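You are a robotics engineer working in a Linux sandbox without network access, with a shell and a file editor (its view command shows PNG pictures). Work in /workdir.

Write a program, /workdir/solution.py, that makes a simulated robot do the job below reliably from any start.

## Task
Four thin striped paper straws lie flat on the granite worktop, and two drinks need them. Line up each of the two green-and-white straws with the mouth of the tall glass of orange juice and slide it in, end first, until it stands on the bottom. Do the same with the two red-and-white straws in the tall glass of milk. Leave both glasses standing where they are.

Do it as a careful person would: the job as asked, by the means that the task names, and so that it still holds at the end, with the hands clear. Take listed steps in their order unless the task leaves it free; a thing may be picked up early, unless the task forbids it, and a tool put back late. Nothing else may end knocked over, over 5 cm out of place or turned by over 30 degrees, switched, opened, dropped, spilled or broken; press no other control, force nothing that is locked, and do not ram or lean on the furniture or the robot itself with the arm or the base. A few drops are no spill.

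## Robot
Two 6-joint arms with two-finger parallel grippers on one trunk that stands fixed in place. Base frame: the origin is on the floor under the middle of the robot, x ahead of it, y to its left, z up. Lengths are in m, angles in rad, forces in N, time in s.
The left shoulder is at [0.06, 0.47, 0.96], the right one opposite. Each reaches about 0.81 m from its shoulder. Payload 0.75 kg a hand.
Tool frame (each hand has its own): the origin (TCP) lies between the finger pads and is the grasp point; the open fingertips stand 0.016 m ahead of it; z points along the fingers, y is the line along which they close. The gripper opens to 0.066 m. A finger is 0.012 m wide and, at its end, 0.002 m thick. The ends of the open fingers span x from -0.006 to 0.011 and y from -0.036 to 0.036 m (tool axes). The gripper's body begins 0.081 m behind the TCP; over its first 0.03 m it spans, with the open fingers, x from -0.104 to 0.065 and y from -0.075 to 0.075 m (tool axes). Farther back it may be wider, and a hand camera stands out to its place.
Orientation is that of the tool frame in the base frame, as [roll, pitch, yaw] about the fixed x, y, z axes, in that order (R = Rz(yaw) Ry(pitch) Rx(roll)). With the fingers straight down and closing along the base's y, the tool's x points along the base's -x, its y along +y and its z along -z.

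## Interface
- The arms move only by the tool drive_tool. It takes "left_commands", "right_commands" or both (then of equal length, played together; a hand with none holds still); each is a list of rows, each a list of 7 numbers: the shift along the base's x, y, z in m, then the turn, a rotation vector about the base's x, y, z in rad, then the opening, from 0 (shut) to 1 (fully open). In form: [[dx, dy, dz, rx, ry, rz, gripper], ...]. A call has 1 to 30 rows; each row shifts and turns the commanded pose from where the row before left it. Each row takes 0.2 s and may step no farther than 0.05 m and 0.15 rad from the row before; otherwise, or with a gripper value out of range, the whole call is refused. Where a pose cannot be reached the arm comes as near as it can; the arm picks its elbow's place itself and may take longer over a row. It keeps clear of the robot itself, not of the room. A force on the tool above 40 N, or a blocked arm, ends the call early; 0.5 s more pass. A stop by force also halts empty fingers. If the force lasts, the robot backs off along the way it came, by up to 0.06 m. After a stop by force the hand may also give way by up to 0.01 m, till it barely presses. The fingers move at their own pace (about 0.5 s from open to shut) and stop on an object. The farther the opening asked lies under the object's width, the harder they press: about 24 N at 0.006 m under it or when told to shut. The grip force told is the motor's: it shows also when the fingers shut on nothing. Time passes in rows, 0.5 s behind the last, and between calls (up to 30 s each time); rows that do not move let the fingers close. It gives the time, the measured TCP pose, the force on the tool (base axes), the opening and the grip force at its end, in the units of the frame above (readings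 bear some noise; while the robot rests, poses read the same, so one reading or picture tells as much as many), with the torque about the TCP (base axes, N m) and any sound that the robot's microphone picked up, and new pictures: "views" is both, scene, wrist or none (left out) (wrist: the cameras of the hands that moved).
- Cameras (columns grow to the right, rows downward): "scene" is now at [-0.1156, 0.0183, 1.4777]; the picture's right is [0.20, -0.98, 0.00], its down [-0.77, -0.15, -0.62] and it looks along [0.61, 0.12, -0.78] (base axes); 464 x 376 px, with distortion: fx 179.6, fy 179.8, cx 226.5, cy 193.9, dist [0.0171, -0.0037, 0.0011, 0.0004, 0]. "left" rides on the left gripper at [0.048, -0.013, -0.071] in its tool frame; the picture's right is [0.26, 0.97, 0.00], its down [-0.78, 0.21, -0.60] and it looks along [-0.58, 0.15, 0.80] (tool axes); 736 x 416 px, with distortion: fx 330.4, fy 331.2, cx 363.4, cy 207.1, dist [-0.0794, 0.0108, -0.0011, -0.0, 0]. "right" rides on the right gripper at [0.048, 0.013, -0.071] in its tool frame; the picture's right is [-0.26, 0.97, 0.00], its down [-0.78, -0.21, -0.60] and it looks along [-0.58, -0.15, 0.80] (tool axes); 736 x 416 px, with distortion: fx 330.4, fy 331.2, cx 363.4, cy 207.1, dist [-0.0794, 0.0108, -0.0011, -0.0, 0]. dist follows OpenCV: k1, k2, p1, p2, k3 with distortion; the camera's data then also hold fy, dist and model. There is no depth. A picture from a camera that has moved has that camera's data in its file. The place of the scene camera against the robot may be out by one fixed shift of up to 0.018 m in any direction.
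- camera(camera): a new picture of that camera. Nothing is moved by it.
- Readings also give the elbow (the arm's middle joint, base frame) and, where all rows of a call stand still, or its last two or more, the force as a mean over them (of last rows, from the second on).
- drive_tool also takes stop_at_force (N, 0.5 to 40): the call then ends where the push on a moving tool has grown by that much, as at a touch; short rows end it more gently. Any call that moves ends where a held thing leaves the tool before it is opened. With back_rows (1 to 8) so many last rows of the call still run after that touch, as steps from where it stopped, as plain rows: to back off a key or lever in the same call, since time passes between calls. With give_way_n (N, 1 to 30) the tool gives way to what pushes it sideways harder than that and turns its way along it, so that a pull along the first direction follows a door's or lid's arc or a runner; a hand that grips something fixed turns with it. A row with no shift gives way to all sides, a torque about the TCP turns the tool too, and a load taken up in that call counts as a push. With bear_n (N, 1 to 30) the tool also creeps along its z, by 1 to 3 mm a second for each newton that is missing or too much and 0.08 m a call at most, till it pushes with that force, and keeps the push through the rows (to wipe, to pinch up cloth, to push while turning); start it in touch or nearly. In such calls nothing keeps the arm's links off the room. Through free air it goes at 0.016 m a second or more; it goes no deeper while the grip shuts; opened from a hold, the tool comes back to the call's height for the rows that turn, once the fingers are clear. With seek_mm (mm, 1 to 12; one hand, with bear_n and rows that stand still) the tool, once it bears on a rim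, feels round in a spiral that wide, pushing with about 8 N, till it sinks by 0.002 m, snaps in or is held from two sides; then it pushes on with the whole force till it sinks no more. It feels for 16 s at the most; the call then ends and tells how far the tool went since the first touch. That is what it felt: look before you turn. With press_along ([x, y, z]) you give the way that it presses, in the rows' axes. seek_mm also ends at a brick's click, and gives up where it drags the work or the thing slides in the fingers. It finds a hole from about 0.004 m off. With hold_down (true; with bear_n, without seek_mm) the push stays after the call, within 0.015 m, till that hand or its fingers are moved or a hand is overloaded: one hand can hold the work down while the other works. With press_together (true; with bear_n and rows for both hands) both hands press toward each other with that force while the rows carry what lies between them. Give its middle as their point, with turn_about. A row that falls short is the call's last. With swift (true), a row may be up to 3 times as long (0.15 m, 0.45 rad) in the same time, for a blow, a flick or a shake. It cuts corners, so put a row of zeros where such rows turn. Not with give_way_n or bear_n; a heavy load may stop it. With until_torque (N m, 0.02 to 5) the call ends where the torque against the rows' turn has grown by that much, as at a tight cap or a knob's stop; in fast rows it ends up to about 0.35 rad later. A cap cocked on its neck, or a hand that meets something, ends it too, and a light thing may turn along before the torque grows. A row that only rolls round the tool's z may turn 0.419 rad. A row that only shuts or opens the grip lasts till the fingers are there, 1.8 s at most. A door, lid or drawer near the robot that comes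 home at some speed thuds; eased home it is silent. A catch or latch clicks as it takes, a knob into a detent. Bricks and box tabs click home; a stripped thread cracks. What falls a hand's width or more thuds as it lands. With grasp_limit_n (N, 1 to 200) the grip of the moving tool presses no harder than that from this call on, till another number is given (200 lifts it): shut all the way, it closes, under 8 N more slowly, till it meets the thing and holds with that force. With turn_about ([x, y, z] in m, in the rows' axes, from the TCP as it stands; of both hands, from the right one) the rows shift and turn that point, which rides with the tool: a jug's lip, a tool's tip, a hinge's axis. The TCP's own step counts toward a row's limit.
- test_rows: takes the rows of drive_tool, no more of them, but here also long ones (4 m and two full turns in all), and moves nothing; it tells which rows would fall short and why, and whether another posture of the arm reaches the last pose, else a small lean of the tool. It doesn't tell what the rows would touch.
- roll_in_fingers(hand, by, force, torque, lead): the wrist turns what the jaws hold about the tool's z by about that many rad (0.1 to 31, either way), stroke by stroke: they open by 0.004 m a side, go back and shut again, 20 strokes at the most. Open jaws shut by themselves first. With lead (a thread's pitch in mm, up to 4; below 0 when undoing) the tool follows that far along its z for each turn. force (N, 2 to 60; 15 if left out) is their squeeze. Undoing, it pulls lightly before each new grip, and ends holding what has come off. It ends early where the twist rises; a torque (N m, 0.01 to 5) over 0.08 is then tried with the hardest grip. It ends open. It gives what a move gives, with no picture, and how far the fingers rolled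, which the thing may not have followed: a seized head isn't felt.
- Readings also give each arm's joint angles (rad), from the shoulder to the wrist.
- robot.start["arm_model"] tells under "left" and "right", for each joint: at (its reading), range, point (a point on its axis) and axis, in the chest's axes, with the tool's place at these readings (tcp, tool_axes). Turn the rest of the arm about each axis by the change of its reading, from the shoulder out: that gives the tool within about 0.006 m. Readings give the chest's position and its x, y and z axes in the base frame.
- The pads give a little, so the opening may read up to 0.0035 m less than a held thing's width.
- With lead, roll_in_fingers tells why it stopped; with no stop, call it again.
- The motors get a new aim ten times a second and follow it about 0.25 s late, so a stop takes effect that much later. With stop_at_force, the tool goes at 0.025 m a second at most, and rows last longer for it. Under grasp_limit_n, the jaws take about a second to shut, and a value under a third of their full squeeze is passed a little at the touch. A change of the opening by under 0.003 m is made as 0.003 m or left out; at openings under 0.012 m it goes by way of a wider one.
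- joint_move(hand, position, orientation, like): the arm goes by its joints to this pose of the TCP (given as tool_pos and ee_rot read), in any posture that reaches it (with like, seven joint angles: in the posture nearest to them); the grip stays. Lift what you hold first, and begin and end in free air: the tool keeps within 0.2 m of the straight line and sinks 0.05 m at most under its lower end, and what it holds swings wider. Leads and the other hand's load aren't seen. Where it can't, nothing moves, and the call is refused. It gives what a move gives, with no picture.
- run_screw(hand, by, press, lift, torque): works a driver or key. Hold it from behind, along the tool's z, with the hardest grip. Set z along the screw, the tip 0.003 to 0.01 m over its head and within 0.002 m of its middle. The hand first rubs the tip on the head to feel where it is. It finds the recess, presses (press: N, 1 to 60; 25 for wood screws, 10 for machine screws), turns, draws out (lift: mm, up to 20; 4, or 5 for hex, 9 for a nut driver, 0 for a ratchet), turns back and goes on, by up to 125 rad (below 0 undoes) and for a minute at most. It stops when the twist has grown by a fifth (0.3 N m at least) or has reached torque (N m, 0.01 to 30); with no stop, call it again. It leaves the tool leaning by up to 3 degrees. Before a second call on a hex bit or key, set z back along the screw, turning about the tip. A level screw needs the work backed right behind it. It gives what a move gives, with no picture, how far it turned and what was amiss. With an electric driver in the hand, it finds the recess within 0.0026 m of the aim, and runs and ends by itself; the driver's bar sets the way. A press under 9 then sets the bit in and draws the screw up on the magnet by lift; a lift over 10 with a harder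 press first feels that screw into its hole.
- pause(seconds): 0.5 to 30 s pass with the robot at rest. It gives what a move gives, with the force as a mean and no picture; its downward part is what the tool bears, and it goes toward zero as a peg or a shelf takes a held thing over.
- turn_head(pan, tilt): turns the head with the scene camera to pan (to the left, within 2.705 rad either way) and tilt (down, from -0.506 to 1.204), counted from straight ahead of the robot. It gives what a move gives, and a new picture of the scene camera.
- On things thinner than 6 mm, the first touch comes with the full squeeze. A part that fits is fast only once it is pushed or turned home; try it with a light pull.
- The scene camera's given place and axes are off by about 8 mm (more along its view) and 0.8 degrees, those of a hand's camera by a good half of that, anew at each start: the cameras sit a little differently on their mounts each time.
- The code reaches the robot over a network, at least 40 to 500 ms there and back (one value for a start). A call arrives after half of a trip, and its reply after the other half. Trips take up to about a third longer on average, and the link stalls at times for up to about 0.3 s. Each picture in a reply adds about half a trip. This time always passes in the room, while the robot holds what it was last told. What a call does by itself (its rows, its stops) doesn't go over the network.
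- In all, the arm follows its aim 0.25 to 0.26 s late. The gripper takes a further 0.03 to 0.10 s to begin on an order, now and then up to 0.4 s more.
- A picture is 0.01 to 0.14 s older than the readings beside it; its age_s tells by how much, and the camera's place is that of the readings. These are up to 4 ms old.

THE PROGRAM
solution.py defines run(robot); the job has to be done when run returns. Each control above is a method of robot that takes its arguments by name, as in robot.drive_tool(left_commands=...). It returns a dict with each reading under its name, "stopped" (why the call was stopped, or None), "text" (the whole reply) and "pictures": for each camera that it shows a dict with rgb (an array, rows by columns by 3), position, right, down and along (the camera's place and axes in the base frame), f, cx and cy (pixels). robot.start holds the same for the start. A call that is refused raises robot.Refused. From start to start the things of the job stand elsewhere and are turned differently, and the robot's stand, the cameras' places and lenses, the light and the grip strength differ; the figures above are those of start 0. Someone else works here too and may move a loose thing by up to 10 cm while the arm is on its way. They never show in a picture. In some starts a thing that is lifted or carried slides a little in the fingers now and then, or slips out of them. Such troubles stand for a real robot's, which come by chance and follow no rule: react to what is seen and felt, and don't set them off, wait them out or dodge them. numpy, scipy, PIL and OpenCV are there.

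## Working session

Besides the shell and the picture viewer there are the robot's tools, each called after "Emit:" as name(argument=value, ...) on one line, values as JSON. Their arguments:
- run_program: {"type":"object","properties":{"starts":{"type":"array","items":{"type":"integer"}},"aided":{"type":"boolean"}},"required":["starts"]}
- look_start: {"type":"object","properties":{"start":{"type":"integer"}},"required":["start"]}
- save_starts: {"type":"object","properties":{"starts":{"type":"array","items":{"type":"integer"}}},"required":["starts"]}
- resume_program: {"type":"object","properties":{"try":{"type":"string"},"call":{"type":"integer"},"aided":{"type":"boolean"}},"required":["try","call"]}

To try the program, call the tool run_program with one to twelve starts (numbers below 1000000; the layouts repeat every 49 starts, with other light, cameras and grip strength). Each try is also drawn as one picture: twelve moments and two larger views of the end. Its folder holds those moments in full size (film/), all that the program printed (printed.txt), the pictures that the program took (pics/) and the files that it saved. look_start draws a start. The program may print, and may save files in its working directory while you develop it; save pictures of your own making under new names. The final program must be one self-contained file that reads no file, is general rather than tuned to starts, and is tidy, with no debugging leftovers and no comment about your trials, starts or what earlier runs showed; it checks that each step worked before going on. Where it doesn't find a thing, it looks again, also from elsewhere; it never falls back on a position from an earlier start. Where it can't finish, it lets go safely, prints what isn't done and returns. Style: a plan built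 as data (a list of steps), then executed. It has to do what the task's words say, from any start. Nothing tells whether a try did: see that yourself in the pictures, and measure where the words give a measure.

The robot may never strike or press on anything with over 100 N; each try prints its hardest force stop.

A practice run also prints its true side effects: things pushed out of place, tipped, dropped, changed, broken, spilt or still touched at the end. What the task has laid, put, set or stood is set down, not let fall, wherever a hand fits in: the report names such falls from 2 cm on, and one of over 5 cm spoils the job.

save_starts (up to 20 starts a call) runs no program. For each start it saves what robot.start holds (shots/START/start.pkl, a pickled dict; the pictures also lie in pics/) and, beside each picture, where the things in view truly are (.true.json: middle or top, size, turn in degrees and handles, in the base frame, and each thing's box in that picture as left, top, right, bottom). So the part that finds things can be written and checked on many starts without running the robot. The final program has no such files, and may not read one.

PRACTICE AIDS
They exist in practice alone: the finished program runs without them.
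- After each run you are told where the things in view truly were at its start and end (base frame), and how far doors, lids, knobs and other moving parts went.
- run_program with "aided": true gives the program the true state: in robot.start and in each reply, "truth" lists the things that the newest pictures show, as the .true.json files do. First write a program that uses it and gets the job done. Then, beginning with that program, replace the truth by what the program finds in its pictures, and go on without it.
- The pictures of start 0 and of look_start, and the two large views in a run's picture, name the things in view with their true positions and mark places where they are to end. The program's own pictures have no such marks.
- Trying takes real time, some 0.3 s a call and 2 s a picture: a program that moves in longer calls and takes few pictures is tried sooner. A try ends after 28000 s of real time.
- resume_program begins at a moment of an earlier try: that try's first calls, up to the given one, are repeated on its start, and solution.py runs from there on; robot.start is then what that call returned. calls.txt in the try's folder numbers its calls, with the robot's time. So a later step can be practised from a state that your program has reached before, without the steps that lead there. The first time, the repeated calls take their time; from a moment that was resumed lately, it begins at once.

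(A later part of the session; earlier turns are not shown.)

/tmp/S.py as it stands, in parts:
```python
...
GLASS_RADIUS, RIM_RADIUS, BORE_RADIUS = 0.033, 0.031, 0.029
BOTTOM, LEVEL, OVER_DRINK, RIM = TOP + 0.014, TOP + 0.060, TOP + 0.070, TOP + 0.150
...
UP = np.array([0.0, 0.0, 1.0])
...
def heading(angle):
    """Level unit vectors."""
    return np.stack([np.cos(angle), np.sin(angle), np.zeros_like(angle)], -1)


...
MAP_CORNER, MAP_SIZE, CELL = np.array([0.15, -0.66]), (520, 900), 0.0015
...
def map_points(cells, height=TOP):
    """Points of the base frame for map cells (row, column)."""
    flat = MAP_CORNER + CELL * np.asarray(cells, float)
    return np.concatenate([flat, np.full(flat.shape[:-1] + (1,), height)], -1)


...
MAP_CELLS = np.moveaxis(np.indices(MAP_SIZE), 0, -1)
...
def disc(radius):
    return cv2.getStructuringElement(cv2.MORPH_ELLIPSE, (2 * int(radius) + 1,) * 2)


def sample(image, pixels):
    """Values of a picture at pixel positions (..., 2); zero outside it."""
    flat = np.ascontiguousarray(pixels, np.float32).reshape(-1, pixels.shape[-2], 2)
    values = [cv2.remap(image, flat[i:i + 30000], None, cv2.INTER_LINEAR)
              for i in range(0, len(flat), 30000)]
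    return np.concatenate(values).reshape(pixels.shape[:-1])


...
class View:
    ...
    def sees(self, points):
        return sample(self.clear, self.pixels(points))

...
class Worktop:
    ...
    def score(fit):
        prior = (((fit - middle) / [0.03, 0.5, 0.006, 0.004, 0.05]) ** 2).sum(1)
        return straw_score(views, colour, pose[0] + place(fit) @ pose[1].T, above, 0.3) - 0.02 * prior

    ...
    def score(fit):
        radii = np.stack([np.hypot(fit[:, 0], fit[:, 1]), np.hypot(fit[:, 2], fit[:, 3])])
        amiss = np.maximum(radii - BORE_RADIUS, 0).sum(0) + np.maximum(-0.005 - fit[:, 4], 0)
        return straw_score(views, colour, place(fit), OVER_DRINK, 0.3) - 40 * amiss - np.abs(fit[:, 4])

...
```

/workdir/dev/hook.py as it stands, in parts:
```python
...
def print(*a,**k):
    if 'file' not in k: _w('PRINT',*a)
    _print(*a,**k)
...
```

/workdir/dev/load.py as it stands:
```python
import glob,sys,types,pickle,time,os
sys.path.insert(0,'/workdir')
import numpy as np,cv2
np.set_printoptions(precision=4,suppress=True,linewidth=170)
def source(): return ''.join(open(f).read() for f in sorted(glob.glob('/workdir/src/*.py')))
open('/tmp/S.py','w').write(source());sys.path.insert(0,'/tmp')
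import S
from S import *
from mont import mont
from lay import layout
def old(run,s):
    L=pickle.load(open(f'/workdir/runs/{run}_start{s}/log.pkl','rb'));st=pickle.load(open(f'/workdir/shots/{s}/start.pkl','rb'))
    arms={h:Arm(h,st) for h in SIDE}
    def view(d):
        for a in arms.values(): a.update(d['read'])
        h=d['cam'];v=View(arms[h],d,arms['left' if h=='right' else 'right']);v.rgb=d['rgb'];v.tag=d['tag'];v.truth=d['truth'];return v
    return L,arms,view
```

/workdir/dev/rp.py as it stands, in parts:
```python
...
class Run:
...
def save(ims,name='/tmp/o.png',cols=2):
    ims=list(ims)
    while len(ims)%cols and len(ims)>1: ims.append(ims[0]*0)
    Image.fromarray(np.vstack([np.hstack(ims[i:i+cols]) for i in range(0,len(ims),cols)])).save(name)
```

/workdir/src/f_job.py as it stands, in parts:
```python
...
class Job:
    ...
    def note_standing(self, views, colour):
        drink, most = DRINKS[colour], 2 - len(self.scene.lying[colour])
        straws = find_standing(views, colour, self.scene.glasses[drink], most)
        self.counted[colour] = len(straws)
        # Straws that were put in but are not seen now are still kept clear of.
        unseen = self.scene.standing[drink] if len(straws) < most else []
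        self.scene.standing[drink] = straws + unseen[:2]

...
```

```bash
cd /workdir; grep -h -E "find_standing|PRINT" runs/023_start{8,31}/dev.txt | cut -c1-220; grep -h TRUE runs/023_start31/dev.txt | tail -2; cd dev; cat > t21.py <<'E'
from rp import *
def pic(s,n):
    f=glob.glob('/workdir/runs/023_start%d/pics/*'%s);f=sorted(x for x in f if x.endswith('png') and '/000' not in x)
    calls=[int(l.split()[0]) for l in open('/workdir/runs/023_start%d/calls.txt'%s) if 'camera' in l]
    return np.array(Image.open(f[calls.index(n)]).convert('RGB'))
import re
ims=[]
for s in (8,31):
    ns=[eval(re.search(r'find_standing (\[.*?\])',l)[1]) for l in open('/workdir/runs/023_start%d/dev.txt'%s) if 'find_standing' in l][1:3]
    print(ns)
    for p in ns: ims+=[pic(s,n) for n in p]
save(ims)
E
python t21.py
```

```text
 122.1    find_standing [74, 75] green -> [[[0.6114, 0.1169, 0.9178], [0.6553, 0.1151, 1.1098]]]
 235.6    find_standing [125, 126] green -> []
 235.6 PRINT stand green straw 2 in the juice: the straw is not seen standing in the glass
 242.0    find_standing [128, 130] green -> [[[0.6089, 0.1318, 0.9172], [0.6118, 0.079, 1.1069]], [[0.6102, 0.1175, 0.9189], [0.6573, 0.1143, 1.1102]]]
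 119.2    find_standing [79, 80] green -> [[[0.6714, 0.146, 0.9142], [0.7114, 0.1405, 1.107]]]
 264.6    find_standing [159, 160] green -> [[[0.6562, 0.1489, 0.9175], [0.7128, 0.1407, 1.106]]]
 264.6 PRINT stand green straw 2 in the juice: the straw is not seen standing in the glass
 272.2    find_standing [162, 164] green -> [[[0.6553, 0.1507, 0.9141], [0.7133, 0.1404, 1.1021]]]
 368.6 PRINT stand green straw 2 in the juice: no green straw was found on the worktop
 379.6    find_standing [192, 194] green -> [[[0.6566, 0.1503, 0.9158], [0.712, 0.14, 1.1045]]]
 471.1 PRINT stand green straw 2 in the juice: no green straw was found on the worktop
 480.4    find_standing [220, 222] green -> [[[0.6554, 0.1502, 0.9177], [0.7137, 0.1402, 1.1056]]]
 500.4         TRUE {'name': 'paper straw', 'centre': [0.688, 0.143, 1.009], 'size': [0.197, 0.006, 0.006], 'yaw': -7.0, 'tilt': 75, 'foot_top_z': [0.914, 1.105]}
 500.4         TRUE {'name': 'paper straw', 'centre': [0.682, 0.145, 1.009], 'size': [0.197, 0.006, 0.006], 'yaw': 167.0, 'tilt': 75, 'foot_top_z': [0.914, 1.105]}
[[125, 126], [128, 130]]
[[159, 160], [162, 164]]
```

View /tmp/o.png

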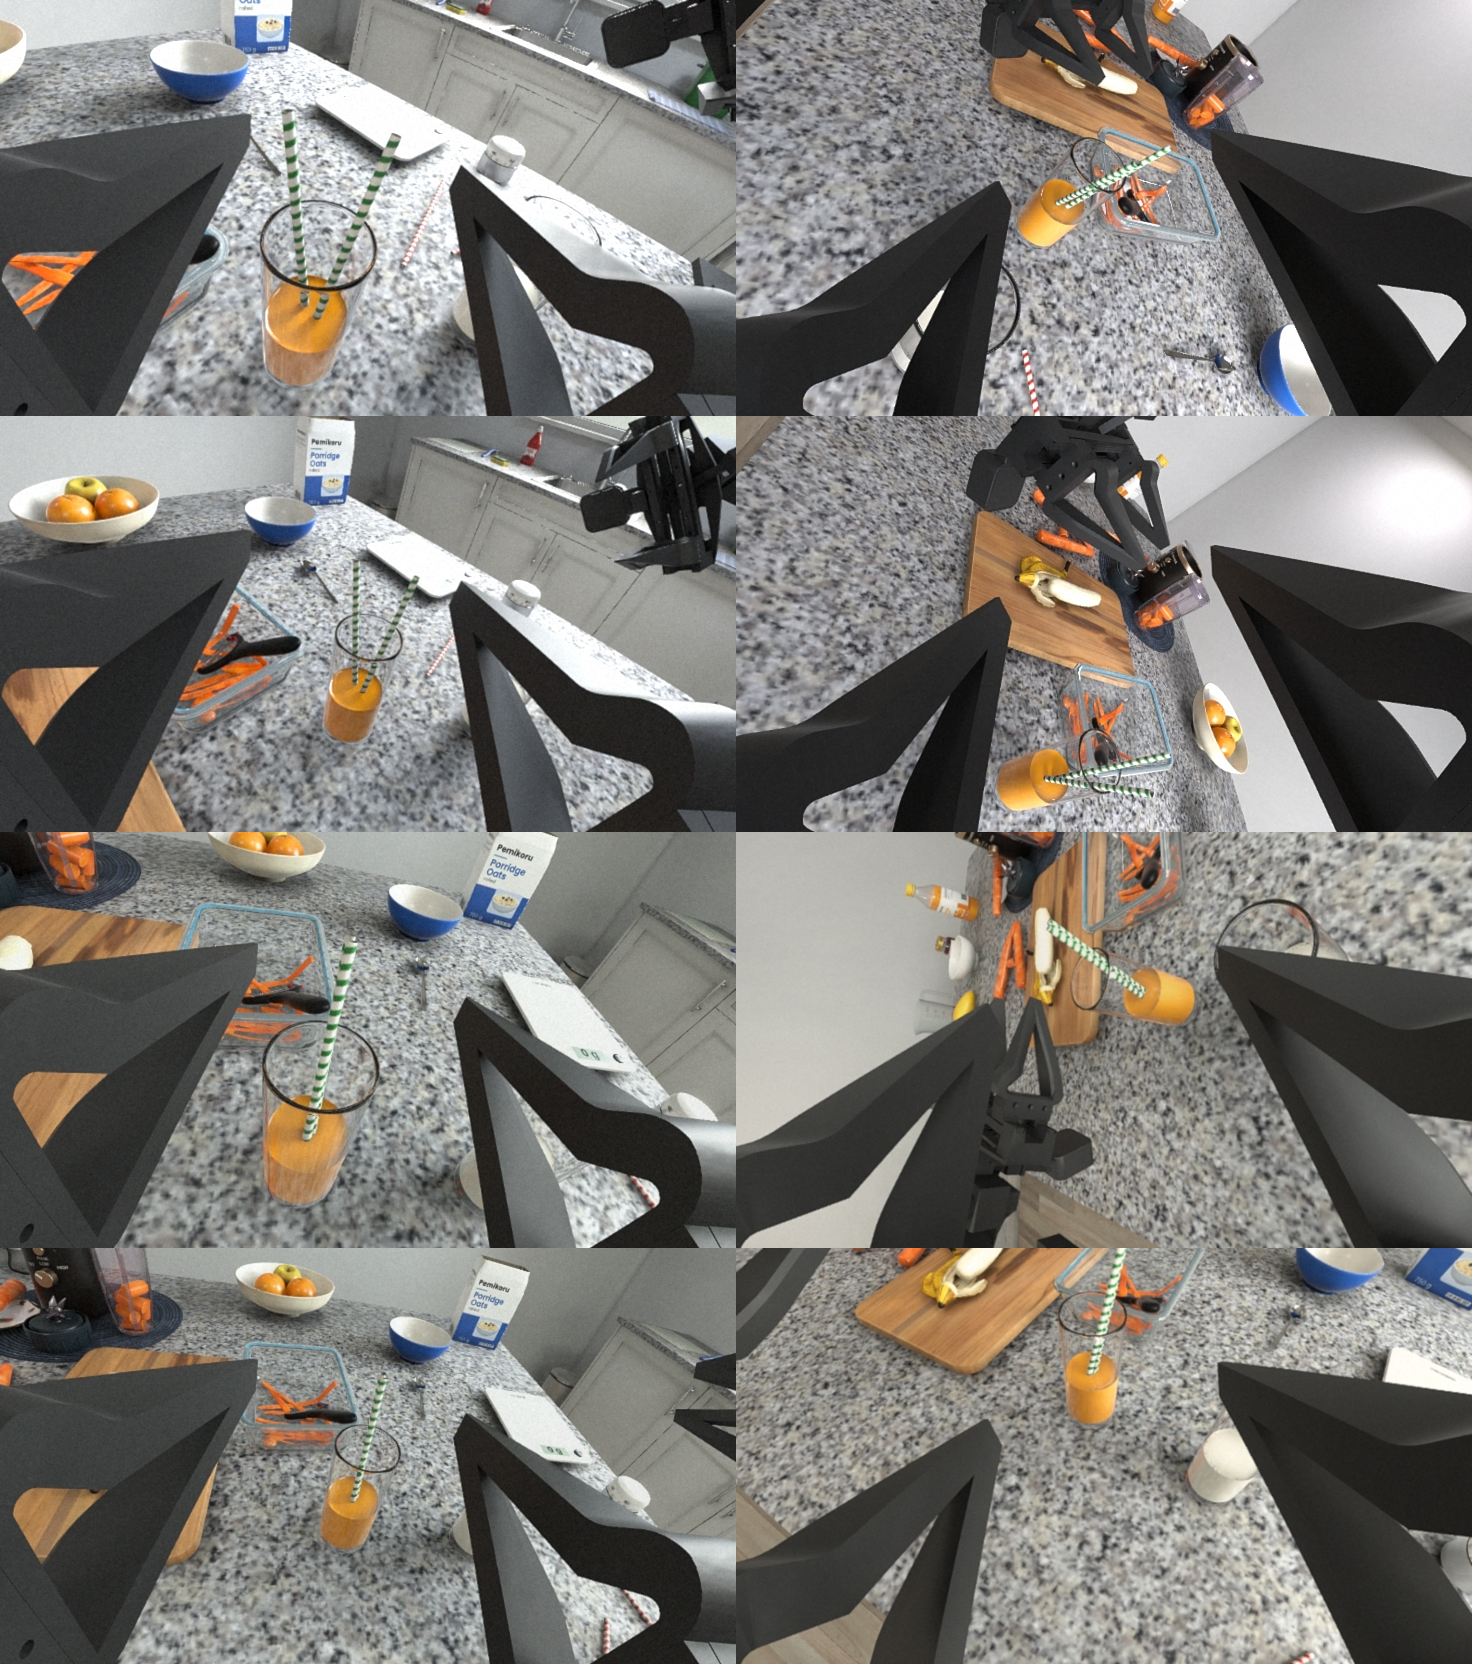

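```bash
cd /workdir/dev; cat > t22.py <<'E'
from rp import *
def scoremap(views):
    off_rim = np.hypot(*(np.indices((57, 57)) - 28)) * CELL - RIM_RADIUS
    ring, flanks = np.exp(-(off_rim / 0.0015) ** 2), np.exp(-((abs(off_rim) - 0.005) / 0.002) ** 2)
    ring, flanks = ring / ring.sum(), flanks / flanks.sum()
    dark, seen = 0, 0
    for view in views:
        pixels = view.pixels(map_points(MAP_CELLS, RIM))
        clear = sample(view.clear, pixels)
        dark, seen = dark + sample(view.looks["rim"], pixels) * clear, seen + clear
    return cv2.filter2D(dark, -1, ring - flanks) / np.sqrt(cv2.filter2D(seen, -1, ring) + 0.5)
body = np.concatenate([0.017 * heading(np.arange(8) * np.pi / 4) + UP * height for height in np.linspace(BOTTOM + 0.01, LEVEL - 0.005, 3)])
for name in sys.argv[1:]:
    R=Run(name);G={}
    for c in R.CALLS:
        if c[0]!='find_glass': continue
        drink=c[2][0];G.setdefault(drink,c[4]);m=G[drink]
        views=[R.view(x[0],x[1:]) for x in c[1]];score=scoremap(views)
        d=np.linalg.norm(map_points(MAP_CELLS,RIM)-m,axis=-1)
        peaks=np.argwhere((score==cv2.dilate(score,disc(8)))&(score>0.01)&(d<.13))
        out=[]
        for i,j in sorted(peaks,key=lambda c:-score[tuple(c)]):
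            pts=map_points((i,j),0.)+body
            clear=np.array([v.sees(pts) for v in views]);filled=np.array([sample(v.looks[drink],v.pixels(pts)) for v in views])
            f=(filled*clear).sum()/max(clear.sum(),1)
            if f>.2 or d[i,j]<.006: out.append('%.3f d%.0f f%.2f'%(score[i,j],d[i,j]*1e3,f))
        print(name,[v.n for v in views][-2:],drink,'sd %.3f'%score[(d<.13)&(score!=0)].std(),' | '.join(out[:3]))
E
python t22.py 023_start{0,18,21,27,44}
```

```text
023_start0 [23, 25] juice sd 0.019 0.541 d0 f0.98 | 0.060 d61 f0.29 | 0.055 d87 f0.29
023_start0 [23, 25] milk sd 0.018 0.540 d1 f0.71 | 0.040 d35 f0.29 | 0.039 d26 f0.42
023_start0 [48] juice sd 0.011 0.110 d3 f1.00 | 0.047 d39 f0.65 | 0.045 d125 f0.29
023_start0 [52] juice sd 0.011 0.179 d2 f1.00 | 0.065 d91 f0.33 | 0.063 d101 f0.78
023_start0 [59] juice sd 0.010 0.101 d3 f1.00 | 0.047 d104 f0.83 | 0.046 d82 f0.37
023_start0 [62] juice sd 0.010 0.108 d0 f1.00 | 0.060 d33 f0.40 | 0.046 d128 f0.58
023_start0 [68] juice sd 0.012 0.163 d1 f1.00 | 0.060 d69 f0.21 | 0.052 d102 f0.23
023_start0 [75] juice sd 0.012 0.158 d1 f1.00 | 0.064 d70 f0.21 | 0.036 d23 f0.92
023_start0 [135] juice sd 0.011 0.107 d1 f1.00 | 0.045 d122 f0.71 | 0.032 d42 f0.51
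023_start0 [138] juice sd 0.012 0.094 d2 f1.00 | 0.071 d109 f0.22 | 0.060 d119 f0.98
023_start0 [144] juice sd 0.009 0.094 d4 f1.00 | 0.035 d67 f0.75 | 0.034 d40 f0.96
023_start0 [147] juice sd 0.011 0.084 d1 f1.00 | 0.074 d116 f0.78 | 0.046 d109 f0.21
023_start0 [155] juice sd 0.012 0.134 d1 f1.00 | 0.037 d25 f0.95 | 0.033 d21 f0.62
023_start0 [160] juice sd 0.012 0.126 d1 f1.00 | 0.040 d23 f0.95 | 0.036 d21 f0.62
023_start0 [206] milk sd 0.017 0.294 d2 f0.67 | 0.068 d60 f0.25 | 0.050 d31 f0.58
023_start0 [211] milk sd 0.017 0.287 d2 f0.66 | 0.077 d50 f0.31 | 0.067 d54 f0.21
023_start0 [254] milk sd 0.018 0.260 d2 f0.65 | 0.070 d21 f0.69 | 0.065 d56 f0.28
023_start0 [259] milk sd 0.019 0.270 d2 f0.66 | 0.063 d38 f0.29 | 0.062 d24 f0.58
023_start0 [279, 281] juice sd 0.017 0.292 d0 f0.98 | 0.065 d34 f0.59 | 0.059 d47 f0.29
023_start0 [283, 285] milk sd 0.016 0.298 d1 f0.68 | 0.049 d26 f0.61 | 0.049 d27 f0.37
023_start18 [23, 25] juice sd 0.026 0.682 d1 f0.86 | 0.056 d45 f0.27 | 0.038 d30 f0.59
023_start18 [23, 25] milk sd 0.027 0.805 d0 f0.71 | 0.050 d18 f0.47 | 0.045 d46 f0.20
023_start18 [53] juice sd 0.017 0.298 d2 f0.85 | 0.058 d62 f0.45 | 0.057 d17 f0.65
023_start18 [57] juice sd 0.017 0.288 d2 f0.87 | 0.080 d59 f0.21 | 0.049 d35 f0.23
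023_start18 [98] juice sd 0.016 0.217 d2 f0.75 | 0.047 d43 f0.24 | 0.047 d21 f0.62
023_start18 [105] juice sd 0.016 0.210 d2 f0.75 | 0.052 d43 f0.23 | 0.050 d57 f0.24
023_start18 [147] milk sd 0.021 0.263 d0 f0.25 | 0.059 d59 f0.21 | 0.047 d29 f0.32
023_start18 [150] milk sd 0.021 0.266 d1 f0.75 | 0.096 d57 f0.47 | 0.070 d60 f0.20
023_start18 [155] milk sd 0.017 0.333 d2 f0.71 | 0.038 d41 f0.25 | 0.035 d31 f0.44
023_start18 [164] milk sd 0.018 0.330 d2 f0.71 | 0.067 d38 f0.32 | 0.064 d30 f0.27
023_start18 [205] milk sd 0.022 0.248 d2 f0.67 | 0.079 d54 f0.21 | 0.078 d31 f0.46
023_start18 [211] milk sd 0.022 0.245 d2 f0.69 | 0.083 d31 f0.47 | 0.081 d54 f0.23
023_start18 [231, 233] juice sd 0.021 0.371 d1 f0.82 | 0.097 d41 f0.22 | 0.077 d44 f0.43
023_start18 [235, 237] milk sd 0.023 0.417 d0 f0.65 | 0.074 d31 f0.36 | 0.063 d24 f0.49
023_start21 [23, 25] juice sd 0.017 0.309 d0 f0.96 | 0.049 d40 f0.44 | 0.043 d43 f0.34
023_start21 [23, 25] milk sd 0.019 0.470 d0 f0.73 | 0.041 d43 f0.22 | 0.038 d35 f0.36
023_start21 [99] juice sd 0.012 0.141 d1 f1.00 | 0.074 d64 f0.25 | 0.051 d52 f0.62
023_start21 [104] juice sd 0.013 0.146 d1 f1.00 | 0.085 d65 f0.24 | 0.054 d49 f0.38
023_start21 [151] juice sd 0.016 0.248 d2 f1.00 | 0.049 d53 f0.54 | 0.046 d42 f0.59
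023_start21 [158] juice sd 0.016 0.235 d2 f1.00 | 0.048 d24 f0.92 | 0.048 d66 f0.35
023_start21 [199] milk sd 0.011 0.176 d1 f0.89 | 0.036 d27 f0.50 | 0.036 d24 f0.50
023_start21 [203] milk sd 0.012 0.164 d1 f0.85 | 0.045 d39 f0.34 | 0.044 d29 f0.47
023_start21 [246] milk sd 0.011 0.185 d3 f0.69 | 0.056 d59 f0.27 | 0.040 d24 f0.33
023_start21 [254] milk sd 0.012 0.178 d3 f0.69 | 0.053 d24 f0.31 | 0.043 d60 f0.21
023_start21 [272, 274] juice sd 0.017 0.273 d0 f1.00 | 0.068 d28 f0.56 | 0.057 d21 f0.76
023_start21 [276, 278] milk sd 0.016 0.214 d0 f0.71 | 0.052 d32 f0.37 | 0.041 d25 f0.43
023_start27 [23, 25] juice sd 0.025 0.624 d0 f0.81 | 0.064 d46 f0.24 | 0.061 d43 f0.31
023_start27 [23, 25] milk sd 0.026 0.611 d1 f0.68 | 0.041 d23 f0.57 | 0.038 d30 f0.33
023_start27 [52] juice sd 0.013 0.186 d1 f1.00 | 0.039 d38 f0.38 | 0.033 d77 f0.21
023_start27 [60] juice sd 0.013 0.189 d1 f1.00 | 0.050 d53 f0.48 | 0.036 d41 f0.24
023_start27 [106] juice sd 0.014 0.171 d1 f0.83 | 0.047 d25 f0.34 | 0.041 d48 f0.31
023_start27 [110] juice sd 0.014 0.160 d1 f0.82 | 0.048 d53 f0.36 | 0.042 d26 f0.51
023_start27 [156] milk sd 0.021 0.291 d1 f0.71 | 0.061 d22 f0.50 | 0.060 d36 f0.26
023_start27 [162] milk sd 0.022 0.301 d1 f0.60 | 0.066 d25 f0.45 | 0.059 d37 f0.29
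023_start27 [211] milk sd 0.022 0.279 d1 f0.75 | 0.070 d17 f0.56 | 0.060 d39 f0.22
023_start27 [217, 219] milk sd 0.021 0.312 d1 f0.69 | 0.064 d39 f0.33 | 0.063 d25 f0.36
023_start27 [241, 243] juice sd 0.021 0.422 d2 f0.94 | 0.069 d46 f0.44 | 0.054 d59 f0.26
023_start27 [241, 243] milk sd 0.022 0.248 d1 f0.75 | 0.073 d42 f0.29 | 0.068 d41 f0.24
023_start27 [267] milk sd 0.022 0.269 d1 f0.74 | 0.072 d36 f0.31 | 0.069 d33 f0.33
023_start27 [274] milk sd 0.023 0.257 d1 f0.77 | 0.081 d37 f0.25 | 0.075 d56 f0.21
023_start27 [294, 296] juice sd 0.021 0.355 d0 f0.94 | 0.064 d48 f0.24 | 0.050 d44 f0.44
023_start27 [298, 300] milk sd 0.021 0.334 d1 f0.78 | 0.061 d40 f0.45 | 0.057 d24 f0.45
023_start44 [23, 25] juice sd 0.026 0.704 d0 f0.78 | 0.058 d61 f0.24 | 0.052 d34 f0.38
023_start44 [23, 25] milk sd 0.026 0.680 d0 f0.66 | 0.042 d31 f0.32 | 0.037 d44 f0.22
023_start44 [48] juice sd 0.014 0.182 d2 f0.55 | 0.043 d42 f0.55 | 0.040 d58 f0.30
023_start44 [53] juice sd 0.013 0.183 d3 f0.52 | 0.040 d43 f0.51 | 0.038 d57 f0.39
023_start44 [97] juice sd 0.014 0.162 d2 f0.46 | 0.048 d45 f0.50 | 0.042 d44 f0.47
023_start44 [105] juice sd 0.014 0.160 d2 f0.46 | 0.046 d21 f0.33 | 0.037 d47 f0.49
023_start44 [153] milk sd 0.020 0.305 d0 f0.71 | 0.059 d22 f0.66 | 0.056 d122 f0.83
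023_start44 [161] milk sd 0.020 0.294 d0 f0.71 | 0.069 d54 f0.24 | 0.063 d32 f0.29
023_start44 [209] milk sd 0.019 0.257 d0 f0.68 | 0.066 d43 f0.48 | 0.062 d42 f0.33
023_start44 [214] milk sd 0.020 0.256 d0 f0.67 | 0.071 d44 f0.33 | 0.065 d33 f0.31
023_start44 [234, 236] juice sd 0.020 0.359 d0 f0.79 | 0.082 d48 f0.21 | 0.075 d49 f0.32
023_start44 [238, 240] milk sd 0.019 0.301 d0 f0.60 | 0.064 d18 f0.57 | 0.057 d33 f0.36
```

```bash
cd /workdir; cat > dev/feels2.py <<'E'
import re,sys,glob,pickle,os
for f in sorted(glob.glob('/workdir/runs/%s_start*/log.pkl'%sys.argv[1])):
    EV=pickle.load(open(f,'rb'))[0];f=f.replace('log.pkl','dev.txt')
    L=[l for l in open(f).read().split('\n') if 'TRUE' not in l];print(f.split('/')[-2]);ctx=''
    for i,l in enumerate(L):
        for k in ('PINCH','SLIDE_DOWN','LAY_DOWN'):
            if k in l: ctx=k
        if 'FEEL_DOWN' in l and (len(sys.argv)<3 or ctx==sys.argv[2]):
            out=[]
            for m in L[i-2:]:
                if 'touch at' in m and len(out)>1: out.append('T %.1f'%(1e3*float(m.split()[-1])));break
                if 'PRINT' in m: break
                r=re.search(r'#(\d+) (\w) p \[(.*?)\] lag \[(.*?)\]',m)
                if r: out.append('%.1f(%.0f|%.0fN)'%(1e3*(float(r[3].split()[2])-.916),float(r[4].split()[2]),EV[int(r[1])][2][{'l':'left','r':'right'}[r[2]]+'_contact_force'][2]));n=r[1]+r[2];q=m.split(' q ')[1]
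            print('  ',ctx[:3],n,' '.join(out),q)
E
python dev/feels2.py 023 PINCH
```

```text
023_start0
   PIN 39l 11.9(7|6N) 7.5(6|6N) 4.0(7|6N) -0.6(6|6N) -3.0(8|14N) -3.0(12|20N) -3.0(6|3N) T -2.5 [-0.4   0.25  1.75  0.1   1.29  0.52]
   PIN 104l 10.4(5|6N) 2.5(1|2N) 1.8(5|8N) 1.9(0|-2N) T 2.2 [-0.31  0.42  1.49  0.09  0.99  1.22]
   PIN 107l 1.9(0|-2N) 1.7(4|6N) 0.4(-2|1N) T 2.1 [-0.31  0.42  1.49  0.09  0.98  1.22]
   PIN 195r 12.8(7|6N) 8.5(7|7N) 5.0(7|6N) 1.2(8|5N) -1.0(9|13N) -1.0(13|19N) -0.8(6|3N) T -1.0 [ 0.42  0.61  1.15 -0.    1.38  0.1 ]
   PIN 245r 13.2(8|6N) 9.1(8|7N) 5.6(8|7N) 1.9(8|8N) 2.0(12|19N) 2.0(6|5N) T 2.1 [ 0.96  0.32  1.62 -0.15  1.16 -0.24]
   PIN 248r 1.7(6|4N) 1.1(10|6N) 1.1(5|3N) T 1.2 [ 0.97  0.32  1.62 -0.15  1.16 -0.23]
023_start18
   PIN 38l 13.9(6|6N) 8.6(4|7N) 4.2(4|5N) 1.1(5|6N) 0.1(8|16N) 0.1(3|1N) T 0.1 [-0.64  0.2   1.8  -0.    1.14 -1.9 ]
   PIN 89l 12.5(4|6N) 8.6(4|5N) 5.0(4|6N) 0.7(4|6N) -2.3(5|6N) -2.3(9|16N) -2.3(3|0N) T -2.3 [-0.43  0.45  1.42  0.    1.27  0.63]
   PIN 137r 11.3(8|6N) 6.9(8|6N) 3.7(8|7N) -0.8(8|7N) -1.1(12|14N) -1.0(7|1N) T -1.1 [ 0.65  0.25  1.73 -0.    1.16 -0.97]
   PIN 195r 10.5(8|6N) 6.3(8|6N) 2.2(8|8N) -0.9(9|14N) -1.0(13|20N) -0.9(7|8N) T -1.0 [ 0.78  0.15  1.88  0.    1.11 -0.68]
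023_start21
   PIN 37r 8.2(-20|-2N) 8.3(-16|3N) 3.4(-17|3N) 5.0(-20|-1N) T 3.2 [ 1.11  0.69  1.    0.04  1.28 -0.22]
   PIN 87r 10.4(-7|4N) 3.8(-10|4N) 1.7(-8|5N) 0.5(-5|9N) 0.8(-10|-4N) T 0.4 [ 1.11  0.7   1.    0.04  1.28 -0.22]
   PIN 139l 14.8(6|7N) 5.1(0|-3N) 2.6(2|1N) 2.6(6|12N) 2.6(-0|-1N) T 2.9 [-0.84  0.64  1.12 -0.02  1.06 -0.92]
   PIN 142l 2.4(-1|-2N) 1.5(2|6N) 0.6(-3|2N) T 1.8 [-0.85  0.64  1.13 -0.02  1.06 -0.92]
   PIN 190r 12.5(6|7N) 7.2(5|7N) 3.4(5|7N) 0.3(6|3N) 0.2(10|17N) 0.1(4|5N) T 0.0 [ 0.69  0.15  1.89  0.15  1.   -0.91]
   PIN 237r 8.6(-5|2N) 6.3(-3|4N) 0.7(-5|4N) 0.8(-1|4N) 0.8(-6|-3N) T 1.4 [0.32 0.58 1.2  0.02 1.54 0.14]
023_start27
   PIN 37l 13.4(8|6N) 8.8(8|6N) 4.6(7|6N) 0.6(7|7N) -0.2(11|19N) -0.2(6|7N) T -0.2 [-0.62 -0.08  2.17 -0.    1.05  0.57]
   PIN 94l 10.4(-2|-4N) 4.9(-3|-4N) 4.9(1|6N) 4.4(4|-0N) 4.3(8|9N) 5.2(-3|-4N) T 5.7 [-0.41  0.89  0.68 -0.27  1.26  2.66]
   PIN 98l 5.4(-3|-3N) 2.8(-1|5N) 1.2(1|12N) 1.3(-4|-1N) T 2.6 [-0.42  0.88  0.7  -0.26  1.22  2.66]
   PIN 144r 14.6(8|7N) 10.5(8|8N) 6.1(7|6N) 2.0(7|6N) -0.7(8|11N) -0.6(12|16N) -0.7(6|2N) T -0.6 [0.61 0.41 1.49 0.   1.24 2.11]
   PIN 195r 11.4(9|6N) 7.5(9|7N) 3.8(9|6N) -0.8(9|9N) -0.8(12|18N) -0.8(8|4N) T -0.8 [ 0.81  0.15  1.88 -0.    1.12 -0.96]
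   PIN 256r 12.8(10|6N) 8.1(9|8N) 3.9(9|7N) 0.0(9|6N) -0.7(12|20N) -0.6(8|10N) T -0.7 [ 0.81  0.15  1.88 -0.    1.11 -0.96]
023_start44
   PIN 41l 13.0(1|-4N) 12.0(4|6N) 5.6(1|6N) 3.8(4|5N) -0.5(3|8N) -0.5(7|17N) -0.4(-0|0N) T -0.5 [-0.42  0.47  1.39 -0.    1.28  0.96]
   PIN 85l 13.0(2|4N) 5.2(-1|-1N) 2.5(-0|1N) 1.7(3|7N) 1.6(-2|-2N) T 2.1 [-0.3   0.41  1.5   0.09  0.97  1.23]
   PIN 89l 1.5(-2|2N) -0.2(-0|1N) -0.4(4|14N) -0.2(-3|-2N) T 0.0 [-0.3   0.41  1.51  0.09  0.97  1.22]
   PIN 139r 11.8(7|6N) 7.6(7|4N) 3.7(7|6N) -1.0(6|6N) -1.7(10|12N) -1.7(6|5N) T -1.7 [0.89 0.41 1.49 0.   1.24 0.6 ]
   PIN 192r 11.9(8|6N) 7.6(8|6N) 4.2(9|7N) 0.7(9|10N) 0.6(13|16N) 0.7(7|2N) T 0.8 [ 0.48  0.14  1.89 -0.15  1.07 -0.22]
   PIN 195r -0.2(6|0N) -0.2(10|12N) -0.3(5|2N) T -0.1 [ 0.49  0.15  1.88 -0.16  1.08 -0.21]
```

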